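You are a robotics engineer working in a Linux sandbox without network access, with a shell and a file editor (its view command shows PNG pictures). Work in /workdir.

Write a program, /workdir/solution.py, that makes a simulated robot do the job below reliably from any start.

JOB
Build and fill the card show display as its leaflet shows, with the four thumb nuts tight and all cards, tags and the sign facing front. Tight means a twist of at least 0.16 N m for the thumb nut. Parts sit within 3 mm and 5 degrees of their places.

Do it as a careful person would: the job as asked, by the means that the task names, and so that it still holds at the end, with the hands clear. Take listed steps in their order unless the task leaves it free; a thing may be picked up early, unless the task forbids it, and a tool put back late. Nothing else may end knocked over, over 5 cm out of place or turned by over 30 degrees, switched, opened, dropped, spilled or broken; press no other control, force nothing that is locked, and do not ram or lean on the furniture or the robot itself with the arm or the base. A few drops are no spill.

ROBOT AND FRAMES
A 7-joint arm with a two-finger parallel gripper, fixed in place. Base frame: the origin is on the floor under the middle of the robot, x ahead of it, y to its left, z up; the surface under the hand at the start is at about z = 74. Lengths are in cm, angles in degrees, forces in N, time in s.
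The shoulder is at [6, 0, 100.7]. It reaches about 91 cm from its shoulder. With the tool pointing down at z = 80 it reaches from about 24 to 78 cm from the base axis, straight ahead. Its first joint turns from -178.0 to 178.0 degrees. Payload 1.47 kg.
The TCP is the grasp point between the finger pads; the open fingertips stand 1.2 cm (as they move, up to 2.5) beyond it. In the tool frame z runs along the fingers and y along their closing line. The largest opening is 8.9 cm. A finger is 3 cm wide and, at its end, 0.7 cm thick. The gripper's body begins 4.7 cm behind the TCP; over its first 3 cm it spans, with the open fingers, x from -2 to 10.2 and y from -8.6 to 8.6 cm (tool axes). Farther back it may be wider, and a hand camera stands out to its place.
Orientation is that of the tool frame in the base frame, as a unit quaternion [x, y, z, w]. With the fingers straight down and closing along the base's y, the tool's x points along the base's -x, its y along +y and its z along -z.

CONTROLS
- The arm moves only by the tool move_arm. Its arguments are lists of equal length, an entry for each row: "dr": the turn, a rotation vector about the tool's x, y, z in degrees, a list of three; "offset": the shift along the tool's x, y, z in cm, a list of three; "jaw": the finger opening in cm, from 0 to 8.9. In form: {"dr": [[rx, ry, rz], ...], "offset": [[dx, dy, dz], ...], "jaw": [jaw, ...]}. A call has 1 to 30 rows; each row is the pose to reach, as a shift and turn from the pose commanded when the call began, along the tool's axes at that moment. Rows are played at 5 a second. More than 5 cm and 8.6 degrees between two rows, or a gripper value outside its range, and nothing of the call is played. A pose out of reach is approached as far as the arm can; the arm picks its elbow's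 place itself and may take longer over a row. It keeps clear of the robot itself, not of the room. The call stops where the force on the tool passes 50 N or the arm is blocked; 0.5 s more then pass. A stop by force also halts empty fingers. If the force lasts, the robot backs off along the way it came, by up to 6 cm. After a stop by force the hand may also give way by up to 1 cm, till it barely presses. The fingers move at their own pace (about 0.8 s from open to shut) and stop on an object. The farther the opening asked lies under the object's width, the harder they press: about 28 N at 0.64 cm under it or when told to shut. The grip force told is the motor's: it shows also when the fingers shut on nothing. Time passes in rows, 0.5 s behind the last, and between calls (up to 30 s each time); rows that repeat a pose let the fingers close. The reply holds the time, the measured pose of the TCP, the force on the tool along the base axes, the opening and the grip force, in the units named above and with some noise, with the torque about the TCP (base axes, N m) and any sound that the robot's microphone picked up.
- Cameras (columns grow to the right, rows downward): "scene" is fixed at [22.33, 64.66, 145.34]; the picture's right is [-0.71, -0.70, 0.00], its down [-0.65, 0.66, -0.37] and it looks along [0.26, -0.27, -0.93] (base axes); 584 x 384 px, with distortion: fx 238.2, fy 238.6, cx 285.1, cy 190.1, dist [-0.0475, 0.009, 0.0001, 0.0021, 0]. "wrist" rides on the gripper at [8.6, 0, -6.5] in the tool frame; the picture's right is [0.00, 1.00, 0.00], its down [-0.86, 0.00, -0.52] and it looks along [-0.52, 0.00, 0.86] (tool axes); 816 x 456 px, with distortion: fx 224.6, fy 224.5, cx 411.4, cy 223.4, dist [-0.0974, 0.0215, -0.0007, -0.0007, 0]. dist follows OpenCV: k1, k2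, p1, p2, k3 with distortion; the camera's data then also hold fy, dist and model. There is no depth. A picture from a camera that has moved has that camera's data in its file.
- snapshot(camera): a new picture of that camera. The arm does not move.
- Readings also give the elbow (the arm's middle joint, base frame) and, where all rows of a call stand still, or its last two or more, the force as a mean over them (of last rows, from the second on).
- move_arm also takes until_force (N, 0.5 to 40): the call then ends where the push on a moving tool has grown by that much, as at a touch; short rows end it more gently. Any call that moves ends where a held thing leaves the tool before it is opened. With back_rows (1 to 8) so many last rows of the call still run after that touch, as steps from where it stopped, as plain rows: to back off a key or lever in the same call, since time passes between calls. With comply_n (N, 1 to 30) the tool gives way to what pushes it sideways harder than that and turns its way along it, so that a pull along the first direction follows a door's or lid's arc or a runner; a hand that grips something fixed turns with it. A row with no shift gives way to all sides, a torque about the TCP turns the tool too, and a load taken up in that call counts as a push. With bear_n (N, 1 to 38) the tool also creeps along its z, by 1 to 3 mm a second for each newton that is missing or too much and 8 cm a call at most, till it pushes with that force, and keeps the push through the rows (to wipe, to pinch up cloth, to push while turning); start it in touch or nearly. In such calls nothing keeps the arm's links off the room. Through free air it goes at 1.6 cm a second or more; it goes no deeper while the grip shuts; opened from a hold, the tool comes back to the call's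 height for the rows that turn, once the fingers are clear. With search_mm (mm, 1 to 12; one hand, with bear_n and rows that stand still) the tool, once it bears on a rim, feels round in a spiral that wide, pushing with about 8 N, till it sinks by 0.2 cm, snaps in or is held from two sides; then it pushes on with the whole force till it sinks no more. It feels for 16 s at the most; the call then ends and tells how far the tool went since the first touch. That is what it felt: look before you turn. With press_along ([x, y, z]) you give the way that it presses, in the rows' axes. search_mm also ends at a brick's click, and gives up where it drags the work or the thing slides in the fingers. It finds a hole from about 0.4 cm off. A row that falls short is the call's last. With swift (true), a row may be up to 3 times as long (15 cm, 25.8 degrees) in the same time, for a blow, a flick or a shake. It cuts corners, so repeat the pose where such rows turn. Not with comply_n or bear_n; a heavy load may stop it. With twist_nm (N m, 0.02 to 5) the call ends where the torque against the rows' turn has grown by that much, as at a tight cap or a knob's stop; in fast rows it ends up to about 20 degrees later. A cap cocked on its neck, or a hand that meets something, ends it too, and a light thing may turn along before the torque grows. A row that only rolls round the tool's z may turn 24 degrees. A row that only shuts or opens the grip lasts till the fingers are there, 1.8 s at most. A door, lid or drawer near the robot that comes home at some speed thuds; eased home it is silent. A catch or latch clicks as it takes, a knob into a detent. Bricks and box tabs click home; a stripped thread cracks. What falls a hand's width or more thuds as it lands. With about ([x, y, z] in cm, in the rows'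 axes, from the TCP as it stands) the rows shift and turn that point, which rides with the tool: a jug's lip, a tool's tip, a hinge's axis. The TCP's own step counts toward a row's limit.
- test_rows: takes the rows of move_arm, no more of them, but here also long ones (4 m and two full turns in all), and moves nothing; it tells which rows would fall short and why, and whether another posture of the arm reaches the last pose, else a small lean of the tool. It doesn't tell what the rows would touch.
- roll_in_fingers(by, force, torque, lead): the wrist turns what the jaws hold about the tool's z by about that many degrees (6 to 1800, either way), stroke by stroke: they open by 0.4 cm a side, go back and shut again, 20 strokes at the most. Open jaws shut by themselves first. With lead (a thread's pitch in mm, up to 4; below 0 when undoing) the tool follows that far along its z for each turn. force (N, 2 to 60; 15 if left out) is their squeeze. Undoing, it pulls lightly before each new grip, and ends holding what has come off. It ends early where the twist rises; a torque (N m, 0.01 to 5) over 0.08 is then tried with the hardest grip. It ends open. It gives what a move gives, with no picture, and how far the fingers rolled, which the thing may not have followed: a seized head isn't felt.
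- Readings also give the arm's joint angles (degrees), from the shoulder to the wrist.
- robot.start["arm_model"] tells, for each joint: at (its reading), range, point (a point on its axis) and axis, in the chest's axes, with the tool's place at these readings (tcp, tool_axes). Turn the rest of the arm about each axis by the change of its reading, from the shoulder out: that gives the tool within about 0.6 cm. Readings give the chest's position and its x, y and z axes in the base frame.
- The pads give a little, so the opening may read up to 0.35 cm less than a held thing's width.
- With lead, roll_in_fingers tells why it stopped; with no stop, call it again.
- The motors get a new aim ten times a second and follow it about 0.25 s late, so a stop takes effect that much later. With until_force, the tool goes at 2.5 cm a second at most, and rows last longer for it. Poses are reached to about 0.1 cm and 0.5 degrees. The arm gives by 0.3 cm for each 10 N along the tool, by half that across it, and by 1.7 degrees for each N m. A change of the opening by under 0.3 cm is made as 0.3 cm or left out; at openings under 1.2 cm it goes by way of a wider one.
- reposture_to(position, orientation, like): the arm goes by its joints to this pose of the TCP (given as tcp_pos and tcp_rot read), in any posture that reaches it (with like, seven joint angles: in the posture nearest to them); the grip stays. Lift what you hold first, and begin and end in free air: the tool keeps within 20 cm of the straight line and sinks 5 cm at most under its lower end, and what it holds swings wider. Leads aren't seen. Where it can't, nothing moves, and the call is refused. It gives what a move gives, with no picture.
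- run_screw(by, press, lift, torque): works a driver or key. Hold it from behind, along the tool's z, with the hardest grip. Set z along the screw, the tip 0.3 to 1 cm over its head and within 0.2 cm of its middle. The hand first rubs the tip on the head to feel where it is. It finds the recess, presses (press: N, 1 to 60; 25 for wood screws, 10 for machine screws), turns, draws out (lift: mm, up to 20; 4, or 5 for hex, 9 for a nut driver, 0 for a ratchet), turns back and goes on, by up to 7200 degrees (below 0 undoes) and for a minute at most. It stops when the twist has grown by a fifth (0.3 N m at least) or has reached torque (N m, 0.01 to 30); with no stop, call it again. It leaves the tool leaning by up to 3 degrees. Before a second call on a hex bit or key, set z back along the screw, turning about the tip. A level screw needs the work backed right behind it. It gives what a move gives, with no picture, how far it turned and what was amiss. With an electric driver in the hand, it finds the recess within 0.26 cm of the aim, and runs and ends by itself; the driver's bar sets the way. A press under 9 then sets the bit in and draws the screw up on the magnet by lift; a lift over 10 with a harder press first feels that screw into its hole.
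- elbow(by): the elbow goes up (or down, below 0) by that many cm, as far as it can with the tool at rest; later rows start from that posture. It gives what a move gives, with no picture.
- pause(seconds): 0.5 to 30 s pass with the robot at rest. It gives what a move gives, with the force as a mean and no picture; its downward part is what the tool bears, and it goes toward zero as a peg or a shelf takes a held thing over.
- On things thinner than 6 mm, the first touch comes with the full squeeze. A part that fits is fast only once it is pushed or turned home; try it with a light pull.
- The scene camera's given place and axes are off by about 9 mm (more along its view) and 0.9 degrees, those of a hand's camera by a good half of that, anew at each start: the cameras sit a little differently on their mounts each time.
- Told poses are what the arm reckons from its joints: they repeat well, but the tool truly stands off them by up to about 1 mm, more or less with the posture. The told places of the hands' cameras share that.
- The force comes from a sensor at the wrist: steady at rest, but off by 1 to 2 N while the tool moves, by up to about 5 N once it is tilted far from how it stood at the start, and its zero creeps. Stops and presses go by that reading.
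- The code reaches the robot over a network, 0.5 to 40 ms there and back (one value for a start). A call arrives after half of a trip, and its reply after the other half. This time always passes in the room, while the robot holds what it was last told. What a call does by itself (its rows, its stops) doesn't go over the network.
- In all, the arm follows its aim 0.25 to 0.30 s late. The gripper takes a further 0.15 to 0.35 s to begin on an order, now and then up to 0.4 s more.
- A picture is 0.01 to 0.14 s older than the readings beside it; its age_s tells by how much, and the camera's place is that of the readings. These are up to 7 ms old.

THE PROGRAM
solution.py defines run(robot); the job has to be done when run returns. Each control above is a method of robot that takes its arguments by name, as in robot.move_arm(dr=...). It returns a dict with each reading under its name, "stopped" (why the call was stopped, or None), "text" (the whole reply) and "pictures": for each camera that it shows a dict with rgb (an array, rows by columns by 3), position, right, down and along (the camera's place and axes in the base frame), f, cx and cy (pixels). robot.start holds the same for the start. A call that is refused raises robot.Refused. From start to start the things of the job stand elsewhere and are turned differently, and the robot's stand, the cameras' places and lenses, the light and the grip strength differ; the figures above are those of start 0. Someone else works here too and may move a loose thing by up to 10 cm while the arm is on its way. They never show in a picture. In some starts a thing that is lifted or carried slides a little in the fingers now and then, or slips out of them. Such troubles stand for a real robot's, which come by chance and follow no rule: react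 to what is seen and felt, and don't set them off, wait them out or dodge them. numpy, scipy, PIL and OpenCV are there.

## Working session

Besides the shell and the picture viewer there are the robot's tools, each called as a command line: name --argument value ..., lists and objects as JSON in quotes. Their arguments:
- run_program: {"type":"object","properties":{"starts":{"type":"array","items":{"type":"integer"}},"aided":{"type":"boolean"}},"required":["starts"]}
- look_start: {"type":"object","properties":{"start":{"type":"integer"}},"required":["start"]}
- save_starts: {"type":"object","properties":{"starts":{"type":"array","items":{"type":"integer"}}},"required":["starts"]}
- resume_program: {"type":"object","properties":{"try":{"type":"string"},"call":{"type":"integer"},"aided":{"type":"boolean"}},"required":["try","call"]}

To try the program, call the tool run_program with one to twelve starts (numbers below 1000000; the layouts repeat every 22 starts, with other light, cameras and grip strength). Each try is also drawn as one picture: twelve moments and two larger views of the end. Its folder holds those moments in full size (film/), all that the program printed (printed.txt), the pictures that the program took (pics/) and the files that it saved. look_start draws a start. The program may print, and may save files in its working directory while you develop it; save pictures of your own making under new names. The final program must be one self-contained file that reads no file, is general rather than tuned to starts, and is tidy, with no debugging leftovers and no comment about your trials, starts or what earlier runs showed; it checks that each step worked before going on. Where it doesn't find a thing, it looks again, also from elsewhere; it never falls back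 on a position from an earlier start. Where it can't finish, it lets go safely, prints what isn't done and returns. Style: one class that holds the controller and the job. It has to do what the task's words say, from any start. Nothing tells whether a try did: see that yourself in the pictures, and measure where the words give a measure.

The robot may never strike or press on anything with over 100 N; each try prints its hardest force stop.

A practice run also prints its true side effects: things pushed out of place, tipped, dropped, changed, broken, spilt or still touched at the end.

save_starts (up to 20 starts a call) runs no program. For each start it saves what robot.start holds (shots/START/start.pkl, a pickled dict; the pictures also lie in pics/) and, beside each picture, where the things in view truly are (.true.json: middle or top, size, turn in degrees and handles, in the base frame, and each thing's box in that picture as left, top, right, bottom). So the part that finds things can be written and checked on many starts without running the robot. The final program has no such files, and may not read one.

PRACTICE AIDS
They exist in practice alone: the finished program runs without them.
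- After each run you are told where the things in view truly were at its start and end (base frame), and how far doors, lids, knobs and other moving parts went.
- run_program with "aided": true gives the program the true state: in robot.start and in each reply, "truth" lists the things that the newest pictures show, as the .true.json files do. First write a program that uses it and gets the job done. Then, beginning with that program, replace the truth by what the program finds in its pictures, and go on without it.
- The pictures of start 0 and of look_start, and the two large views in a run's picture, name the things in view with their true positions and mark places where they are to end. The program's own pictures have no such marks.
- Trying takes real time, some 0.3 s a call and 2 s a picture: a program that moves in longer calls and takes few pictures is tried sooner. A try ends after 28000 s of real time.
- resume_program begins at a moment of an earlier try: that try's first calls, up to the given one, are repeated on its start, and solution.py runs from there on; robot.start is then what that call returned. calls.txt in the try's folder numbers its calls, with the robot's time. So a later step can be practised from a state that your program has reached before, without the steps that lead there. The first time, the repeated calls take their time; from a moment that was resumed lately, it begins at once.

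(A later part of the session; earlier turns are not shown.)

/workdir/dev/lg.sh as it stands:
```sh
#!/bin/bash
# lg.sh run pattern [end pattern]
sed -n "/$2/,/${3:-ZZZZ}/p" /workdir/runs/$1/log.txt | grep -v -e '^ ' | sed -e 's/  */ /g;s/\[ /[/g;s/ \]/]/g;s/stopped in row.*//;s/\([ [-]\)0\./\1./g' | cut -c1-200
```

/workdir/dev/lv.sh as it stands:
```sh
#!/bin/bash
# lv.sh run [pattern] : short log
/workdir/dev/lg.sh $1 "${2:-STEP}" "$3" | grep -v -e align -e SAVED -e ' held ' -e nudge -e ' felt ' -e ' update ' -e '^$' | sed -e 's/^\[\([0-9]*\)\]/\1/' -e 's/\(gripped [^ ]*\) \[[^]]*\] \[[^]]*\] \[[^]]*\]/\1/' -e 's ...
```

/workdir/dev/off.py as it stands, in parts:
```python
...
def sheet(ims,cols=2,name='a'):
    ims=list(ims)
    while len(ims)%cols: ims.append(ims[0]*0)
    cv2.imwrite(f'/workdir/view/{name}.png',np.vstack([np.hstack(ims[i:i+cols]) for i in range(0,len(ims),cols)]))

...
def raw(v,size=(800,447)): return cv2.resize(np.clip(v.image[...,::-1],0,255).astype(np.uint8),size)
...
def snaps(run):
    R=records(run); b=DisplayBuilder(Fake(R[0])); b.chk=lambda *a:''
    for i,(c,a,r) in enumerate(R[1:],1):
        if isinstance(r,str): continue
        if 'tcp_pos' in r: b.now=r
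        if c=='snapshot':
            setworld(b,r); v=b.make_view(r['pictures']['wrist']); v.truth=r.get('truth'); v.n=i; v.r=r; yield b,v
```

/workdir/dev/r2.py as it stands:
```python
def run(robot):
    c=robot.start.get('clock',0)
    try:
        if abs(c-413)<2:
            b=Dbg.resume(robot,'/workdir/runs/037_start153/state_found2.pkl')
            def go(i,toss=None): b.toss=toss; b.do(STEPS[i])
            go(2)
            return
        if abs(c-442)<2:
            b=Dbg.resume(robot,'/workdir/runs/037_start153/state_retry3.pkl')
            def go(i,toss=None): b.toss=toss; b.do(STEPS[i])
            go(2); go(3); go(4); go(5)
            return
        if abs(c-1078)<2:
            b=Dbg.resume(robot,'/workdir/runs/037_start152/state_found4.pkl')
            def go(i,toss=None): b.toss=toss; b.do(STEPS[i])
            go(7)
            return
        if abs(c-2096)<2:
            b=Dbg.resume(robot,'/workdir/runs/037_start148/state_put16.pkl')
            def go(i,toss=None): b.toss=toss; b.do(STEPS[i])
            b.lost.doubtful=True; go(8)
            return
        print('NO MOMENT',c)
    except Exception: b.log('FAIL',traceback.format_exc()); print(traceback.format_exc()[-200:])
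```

```bash
cd /workdir; W=190 dev/lv.sh 042_start159 "STEP purple" | grep -v -e ' tap ' -e ' rim ' | head -70; cat > /tmp/a.py <<'E'
import sys; sys.path.insert(0,'/workdir/dev')
from off import *
ims=[]
for b,v in snaps('042_start159'):
    t=b.now['clock']
    if 2530<t<2680: ims.append((v.n,raw(v,(600,335)))); print(v.n,t,end='; ')
sheet([i for n,i in ims[:9]],3)
E
python3 /tmp/a.py; grep -n "force" runs/042_start159/calls.log | grep -i "stop" | grep -v until_force | cut -c1-500 | head
```

```text
2534 STEP purple card
2534 pick purple card [.6 . 12.82] [-.18 . .98] .6 3.4
2549 gripped .64 [66.3 49.6 29.3 66.2 -15.9 62.3 -43.7]
2552 lifted .64 T:0.1 -.0 -2.3 tilt 0 !!
2557 RETRY it slipped out of the fingers [('purple card slab', [33.6, 45.9, 78.0], -133.0, 90)]
2558 LOST purple card [26.4 50.79 81.83]
2577 likeliest .76/0.44/5 .75/0.43/4 .72/0.41/3 .72/0.39/5 .71/0.41/4
2596 likeliest .61/0.38/19 .59/0.36/20 .58/0.36/11 .55/0.32/9 .54/0.31/8
2625 likeliest .62/0.44/9 .61/0.42/8 .60/0.38/10 .59/0.39/9 .59/0.38/17
2653 likeliest .99/0.55/1 .91/0.48/7 .90/0.46/12 .90/0.51/3 .89/0.46/1
2653 print False [-.31 .16 .11 .09]
2653 found .545 1 T:1.1 -.1 -.8 tilt 90 !!
2662 pick purple card [-.6 . 12.82] [.15 -.01 .99] .6 2.2
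2669 RETRY it isn't where it was [('purple card slab', [33.6, 45.9, 78.0], -43.0, 90)]
2671 LOST purple card [32.81 46.86 81.83]
2690 likeliest .74/0.43/3 .69/0.38/5 .66/0.38/14 .65/0.37/47 .64/0.36/12
2715 likeliest .81/0.46/4 .77/0.43/4 .75/0.44/0 .72/0.37/10 .72/0.39/5
2743 likeliest .66/0.43/14 .62/0.40/15 .60/0.38/14 .58/0.35/20 .58/0.34/18
2771 likeliest .92/0.46/5 .88/0.43/1 .87/0.43/2 .83/0.42/1 .83/0.47/177
2771 RETRY it can't be found [('purple card slab', [33.6, 45.9, 78.0], -43.0, 90)]
2778 LOST purple card [32.81 46.86 81.83]
2797 likeliest .78/0.46/5 .74/0.40/2 .69/0.38/10 .68/0.37/5 .67/0.33/20
2816 likeliest .64/0.43/1 .62/0.38/5 .62/0.43/178 .61/0.37/4 .61/0.36/6
2845 likeliest .64/0.42/15 .63/0.47/160 .62/0.42/15 .61/0.41/14 .61/0.40/13
2873 likeliest .93/0.52/0 .92/0.47/5 .89/0.48/5 .89/0.48/2 .89/0.44/5
2873 print False [-.23 .14 .12 .14]
2873 found .52 0 T:2.8 -.1 -3.1 tilt 90 !!
2882 pick purple card [-. . 12.97] [-. .01 1.] .6 3.4
2894 gripped .0 [62.4 19.9 -.8 107.1 1. 53.2 -75.9]
2897 RETRY the fingers missed it [('purple card slab', [33.6, 45.9, 78.0], -43.0, 90)]
2899 LOST purple card [31.54 47.96 81.83]
2918 likeliest .77/0.48/0 .74/0.43/2 .70/0.38/39 .69/0.36/17 .66/0.35/16
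2940 likeliest .86/0.50/13 .86/0.50/12 .83/0.49/9 .83/0.48/9 .83/0.46/10
2969 likeliest .59/0.37/15 .57/0.36/14 .56/0.38/18 .55/0.33/19 .55/0.34/18
2997 likeliest .91/0.50/1 .90/0.47/2 .88/0.48/1 .84/0.40/30 .83/0.44/5
2997 RETRY it can't be found [('purple card slab', [33.6, 45.9, 78.0], -43.0, 90)]
3004 LOST purple card [31.54 47.96 81.83]
3022 likeliest .74/0.44/0 .74/0.44/0 .71/0.40/3 .69/0.37/17 .68/0.35/16
3046 likeliest .85/0.49/12 .84/0.48/9 .84/0.46/13 .83/0.47/9 .83/0.48/11
3075 likeliest .61/0.41/17 .60/0.37/14 .59/0.36/15 .59/0.38/14 .58/0.36/15
3100 likeliest .76/0.46/7 .74/0.42/4 .74/0.41/23 .71/0.37/2 .70/0.38/22
3100 RETRY it can't be found [('purple card slab', [33.6, 45.9, 78.0], -43.0, 90)]
3107 LOST purple card [31.54 47.96 81.83]
3126 likeliest .77/0.47/0 .74/0.44/0 .74/0.43/1 .74/0.41/3 .70/0.38/15
3152 likeliest .84/0.41/30 .83/0.41/32 .82/0.43/12 .82/0.42/10 .82/0.42/11
3182 likeliest .59/0.39/13 .59/0.37/18 .58/0.39/15 .58/0.37/15 .58/0.36/34
3211 likeliest 1.08/0.61/5 1.06/0.58/6 .99/0.51/26 .98/0.52/5 .97/0.52/0
3211 print False [-.29 .15 .12 .1]
3211 found .605 5 T:1.2 -.0 -.5 tilt 90 !!
3220 pick purple card [-. . 12.97] [-.1 .01 .99] .6 2.2
3232 gripped .0 [59.7 20.6 -2.3 111. 8.7 48.3 -84.7]
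3235 RETRY the fingers missed it [('purple card slab', [33.6, 45.9, 78.0], -43.0, 90)]
3237 LOST purple card [32.26 47.12 81.83]
3256 likeliest .72/0.42/5 .72/0.41/5 .71/0.41/2 .70/0.41/9 .69/0.40/42
3275 likeliest .74/0.50/1 .66/0.48/178 .65/0.43/6 .61/0.38/4 .57/0.40/174
3304 likeliest .63/0.43/19 .60/0.40/14 .59/0.38/14 .58/0.37/14 .58/0.40/19
3334 likeliest 1.35/0.70/3 1.35/0.69/5 1.35/0.69/2 1.31/0.64/15 1.28/0.65/7
3334 print False [-.31 .02 .02 .04]
3334 found .704 3 T:-.2 .1 -.7 tilt 90 !!
3334 pick purple card [-. . 12.97] [-.06 .04 1.] .6 2.2
3347 gripped .0 [34.9 23.4 24.5 108.8 -7.4 51.5 -74.]
3350 RETRY the fingers missed it [('purple card slab', [33.6, 45.9, 78.0], -43.0, 90)]
3352 LOST purple card [33.19 45.78 81.83]
3372 likeliest .66/0.34/14 .65/0.40/4 .65/0.39/10 .65/0.40/8 .63/0.35/8
3399 likeliest .69/0.39/10 .65/0.34/4 .63/0.33/7 .62/0.32/5 .62/0.34/4
3428 likeliest .72/0.50/20 .67/0.46/20 .64/0.44/15 .64/0.43/15 .63/0.42/15
3461 likeliest .85/0.47/27 .81/0.44/35 .80/0.43/25 .80/0.43/7 .78/0.41/24
3461 RETRY it can't be found [('purple card slab', [33.6, 45.9, 78.0], -43.0, 90)]
3468 LOST purple card [33.19 45.78 81.83]
3489 likeliest .72/0.44/4 .69/0.41/4 .60/0.32/23 .59/0.33/9 .59/0.33/10
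1055 2533.8; 1059 2542.7; 1069 2567.1; 1072 2572.1; 1075 2577.2; 1078 2589.4; 1081 2592.7; 1084 2595.9; 1088 2612.0; 1091 2616.5; 1094 2620.9; 1097 2625.4; 1101 2643.9; 1104 2647.7; 1107 2653.2; 1112 2668.8; 1117 2679.6; 291:291 roll_in_fingers attempt {'by': 1800.0, 'force': 15.0, 'torque': 0.22, 'lead': 1.0} | clock: 654.1 ; tcp_pos: [21.0, 43.31, 83.46] ; tcp_rot: [0.993, 0.117, 0.002, 0.003] ; wrist_force: [1.6, 0.9, 0.6] ; mean force: [1.67, 0.78, 0.52] ; moment: [-0.13, 0.24, 0.0] ; gripper_width: 3.55 ; finger_force: 0.0 ; joint angles: [44.2, 10.4, 27.1, 129.4, -7.5, 41.8, 63.2] ; fingers rolled: 118.0 ; strokes: 3 ; stopped: the twist at the wrist rose to the torque asked for
293:293 move_arm follow {'offset': (3, [0.0, 0.0, 0.0]), 'dr': (3, [-0.0, -0.0, 12.0]), 'jaw': (3, 0.0), 'twist_nm': 0.18} | clock: 656.6 ; tcp_pos: [21.01, 43.29, 83.47] ; tcp_rot: [0.995, 0.097, 0.002, 0.002] ; wrist_force: [1.8, 0.5, 0.6] ; moment: [-0.13, 0.26, -0.25] ; gripper_width: 2.3 ; finger_force: 28.1 ; joint angles: [44.4, 10.3, 26.9, 129.4, -7.4, 41.8, 65.3] ; stopped in row 2: the torque grew by the amount asked; the commanded pose is now the measured one
307:307 move_arm follow {'offset': (24, [-1.73, -11.82, -13.37]), 'dr': (24, [-0.37, -0.07, -104.91]), 'jaw': (24, 0.0)} | clock: 680.1 ; tcp_pos: [44.31, 23.91, 92.23] ; tcp_rot: [0.697, 0.718, 0.0, 0.003] ; wrist_force: [1.5, 1.2, 0.5] ; moment: [-0.17, 0.23, 0.0] ; gripper_width: 0.0 ; finger_force: 22.1 ; joint angles: [21.5, -0.7, 10.5, 125.4, -0.2, 55.1, -59.6] ; heard: thud ; stopped in row 17: the held thing left the tool; the commanded pose is now the measured one
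386:386 roll_in_fingers attempt {'by': 1800.0, 'force': 15.0, 'torque': 0.22, 'lead': 1.0} | clock: 988.3 ; tcp_pos: [41.09, 27.4, 83.28] ; tcp_rot: [0.971, -0.238, -0.003, 0.001] ; wrist_force: [1.3, 0.7, 1.0] ; mean force: [1.91, 0.76, 0.85] ; moment: [-0.11, 0.2, 0.01] ; gripper_width: 3.52 ; finger_force: 0.1 ; joint angles: [23.7, 7.6, 14.2, 132.3, -2.5, 40.6, 67.3] ; fingers rolled: 145.0 ; strokes: 3 ; stopped: the twist at the wrist rose to the torque asked for
388:388 move_arm follow {'offset': (3, [0.0, 0.0, 0.0]), 'dr': (3, [0.0, 0.0, 12.0]), 'jaw': (3, 0.0), 'twist_nm': 0.18} | clock: 990.5 ; tcp_pos: [41.12, 27.4, 83.28] ; tcp_rot: [0.968, -0.252, -0.003, 0.0] ; wrist_force: [2.1, 1.1, 0.9] ; moment: [-0.06, 0.21, -0.27] ; gripper_width: 2.3 ; finger_force: 28.0 ; joint angles: [23.8, 7.6, 14.1, 132.3, -2.4, 40.6, 68.9] ; stopped in row 2: the torque grew by the amount asked; the commanded pose is now the measured one
452:452 roll_in_fingers attempt {'by': 1800.0, 'force': 15.0, 'torque': 0.22, 'lead': 1.0} | clock: 1246.0 ; tcp_pos: [24.74, 47.95, 87.44] ; tcp_rot: [0.992, 0.123, -0.002, -0.002] ; wrist_force: [1.5, 0.6, 1.1] ; mean force: [1.39, 0.3, 1.1] ; moment: [-0.09, 0.2, 0.02] ; gripper_width: 3.55 ; finger_force: 0.0 ; joint angles: [46.0, 15.7, 23.9, 114.7, -7.7, 51.0, 59.9] ; fingers rolled: 122.0 ; strokes: 3 ; stopped: the twist at the wrist rose to the torque asked for
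454:454 move_arm follow {'offset': (3, [0.0, 0.0, 0.0]), 'dr': (3, [0.0, 0.0, 12.0]), 'jaw': (3, 0.0), 'twist_nm': 0.18} | clock: 1248.5 ; tcp_pos: [24.73, 47.95, 87.45] ; tcp_rot: [0.994, 0.105, -0.002, -0.002] ; wrist_force: [1.0, 0.1, 1.3] ; moment: [-0.05, 0.22, -0.26] ; gripper_width: 2.3 ; finger_force: 27.8 ; joint angles: [46.3, 15.7, 23.7, 114.7, -7.6, 51.0, 62.0] ; stopped in row 2: the torque grew by the amount asked; the commanded pose is now the measured one
466:466 move_arm set_jaw {'offset': (2, [0.0, 0.0, 0.0]), 'dr': (2, [0.0, 0.0, 0.0]), 'jaw': (2, 0.0)} | clock: 1271.9 ; tcp_pos: [46.3, 25.55, 77.86] ; tcp_rot: [0.894, -0.43, -0.117, -0.054] ; wrist_force: [2.2, 0.4, 1.8] ; mean force: [2.07, -0.63, 4.45] ; moment: [-0.11, 0.25, 0.1] ; gripper_width: 0.0 ; finger_force: 20.3 ; joint angles: [21.8, 21.3, 6.0, 123.6, 19.3, 40.0, 63.4] ; stops so far: 1, the hardest at 50 N ; stopped in row 1: the force on the tool passed its limit at 50 N (the r
467:467 move_arm set_jaw {'offset': (2, [0.0, 0.0, 0.0]), 'dr': (2, [0.0, 0.0, 0.0]), 'jaw': (2, 3.4)} | clock: 1273.5 ; tcp_pos: [46.31, 25.57, 77.86] ; tcp_rot: [0.894, -0.43, -0.117, -0.054] ; wrist_force: [1.6, 0.5, 1.0] ; mean force: [1.81, 0.29, 1.45] ; moment: [-0.09, 0.19, 0.07] ; gripper_width: 3.39 ; finger_force: 0.1 ; joint angles: [21.8, 21.3, 6.0, 123.6, 19.4, 40.0, 63.4] ; stops so far: 1, the hardest at 50 N
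468:468 move_arm follow {'offset': (5, [0.0, -0.0, -4.0]), 'dr': (5, [-0.0, 0.0, 0.0]), 'jaw': (5, 3.4)} | clock: 1275.0 ; tcp_pos: [46.99, 24.69, 81.76] ; tcp_rot: [0.894, -0.43, -0.117, -0.054] ; wrist_force: [1.5, 0.4, 1.2] ; moment: [-0.08, 0.18, 0.06] ; gripper_width: 3.39 ; finger_force: 0.0 ; joint angles: [20.9, 16.7, 5.1, 122.4, 18.1, 45.9, 64.1] ; stops so far: 1, the hardest at 50 N
```

View /workdir/view/a.png

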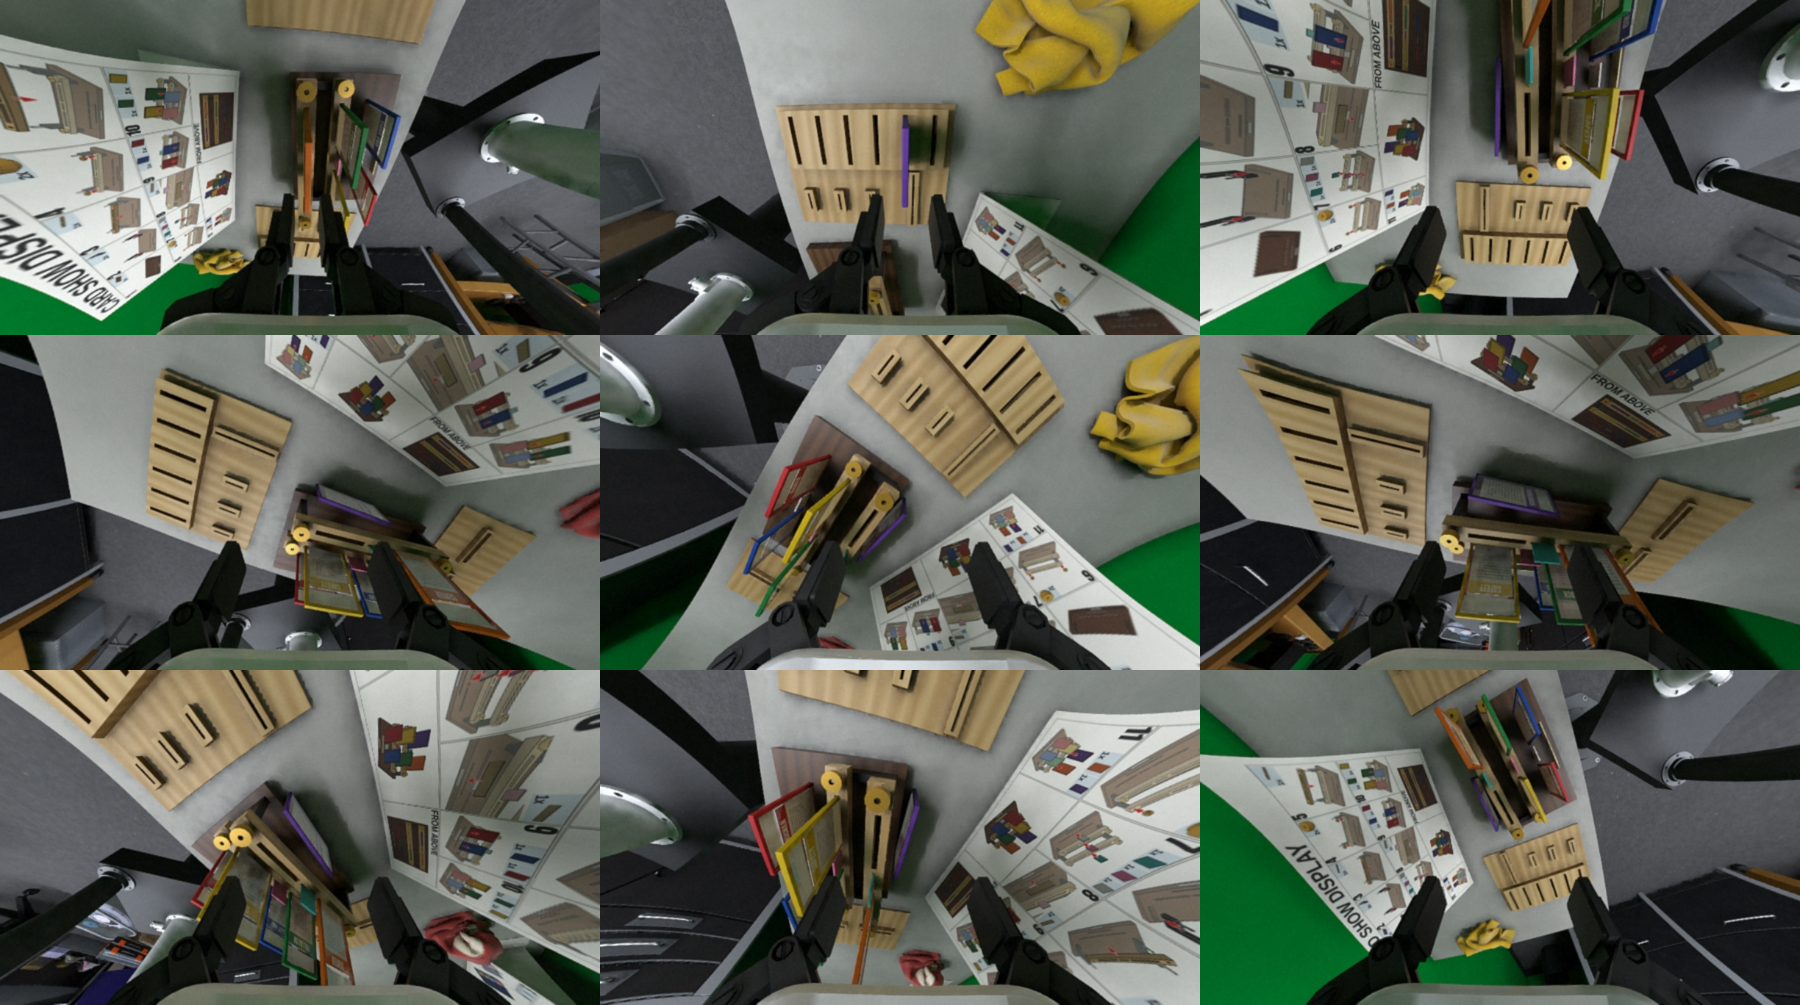

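```bash
cd /workdir; wc -l src/*.py; ls runs | tail -15; cat dev/build.sh; cat dev/rm.py
```

```text
   193 src/10_head.py
   217 src/20_shapes.py
   240 src/30_motion.py
   236 src/40_vision.py
   253 src/50_find.py
   256 src/55_lost.py
   487 src/60_hand.py
   226 src/65_detour.py
   134 src/70_job.py
     4 src/90_run.py
  2246 total
039_start153
040_start152
041_start148
042_start157
042_start158
042_start159
042_start160
042_start161
042_start162
042_start163
042_start164
042_start165
042_start166
042_start167
042_start168
#!/bin/bash
# usage: build.sh [extra dev file]
cd /workdir; cat src/*.py > dev/main.py
if [ -n "$1" ]; then cat dev/main.py dev/debug.py "$@" > solution.py; else grep -v '^ *self\.log(' dev/main.py > solution.py; fi
python3 -c "import ast;ast.parse(open('solution.py').read())"
#!/usr/bin/env python3
# rm.py run tag body [run tag body ...] : one resume program for several moments
import sys,re,os
a=sys.argv[1:]; out="def run(robot):\n    c=robot.start.get('clock',0)\n    try:\n"
for run,tag,body in zip(a[::3],a[1::3],a[2::3]):
    d='/workdir/runs/'+run; t,n=map(int,re.search(r'\[(\d+)\] SAVED %s call (\d+)'%tag,open(d+'/log.txt').read()).groups())
    off=len(re.findall(r'(?m)^ *\d',open(d+'/calls.txt').read()))-len(open(d+'/calls.log').readlines())
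    print('resume',run,'at',n+off,'t',t)
    out+=f"        if abs(c-{t})<2:\n            b=Dbg.resume(robot,'{d}/state_{tag}.pkl')\n            def go(i,toss=None): b.toss=toss; b.do(STEPS[i])\n            {body}\n            return\n"
out+="        print('NO MOMENT',c)\n    except Exception: b.log('FAIL',traceback.format_exc()); print(traceback.format_exc()[-200:])\n"
open('/workdir/dev/r2.py','w').write(out); os.system('/workdir/dev/build.sh dev/r2.py')
```

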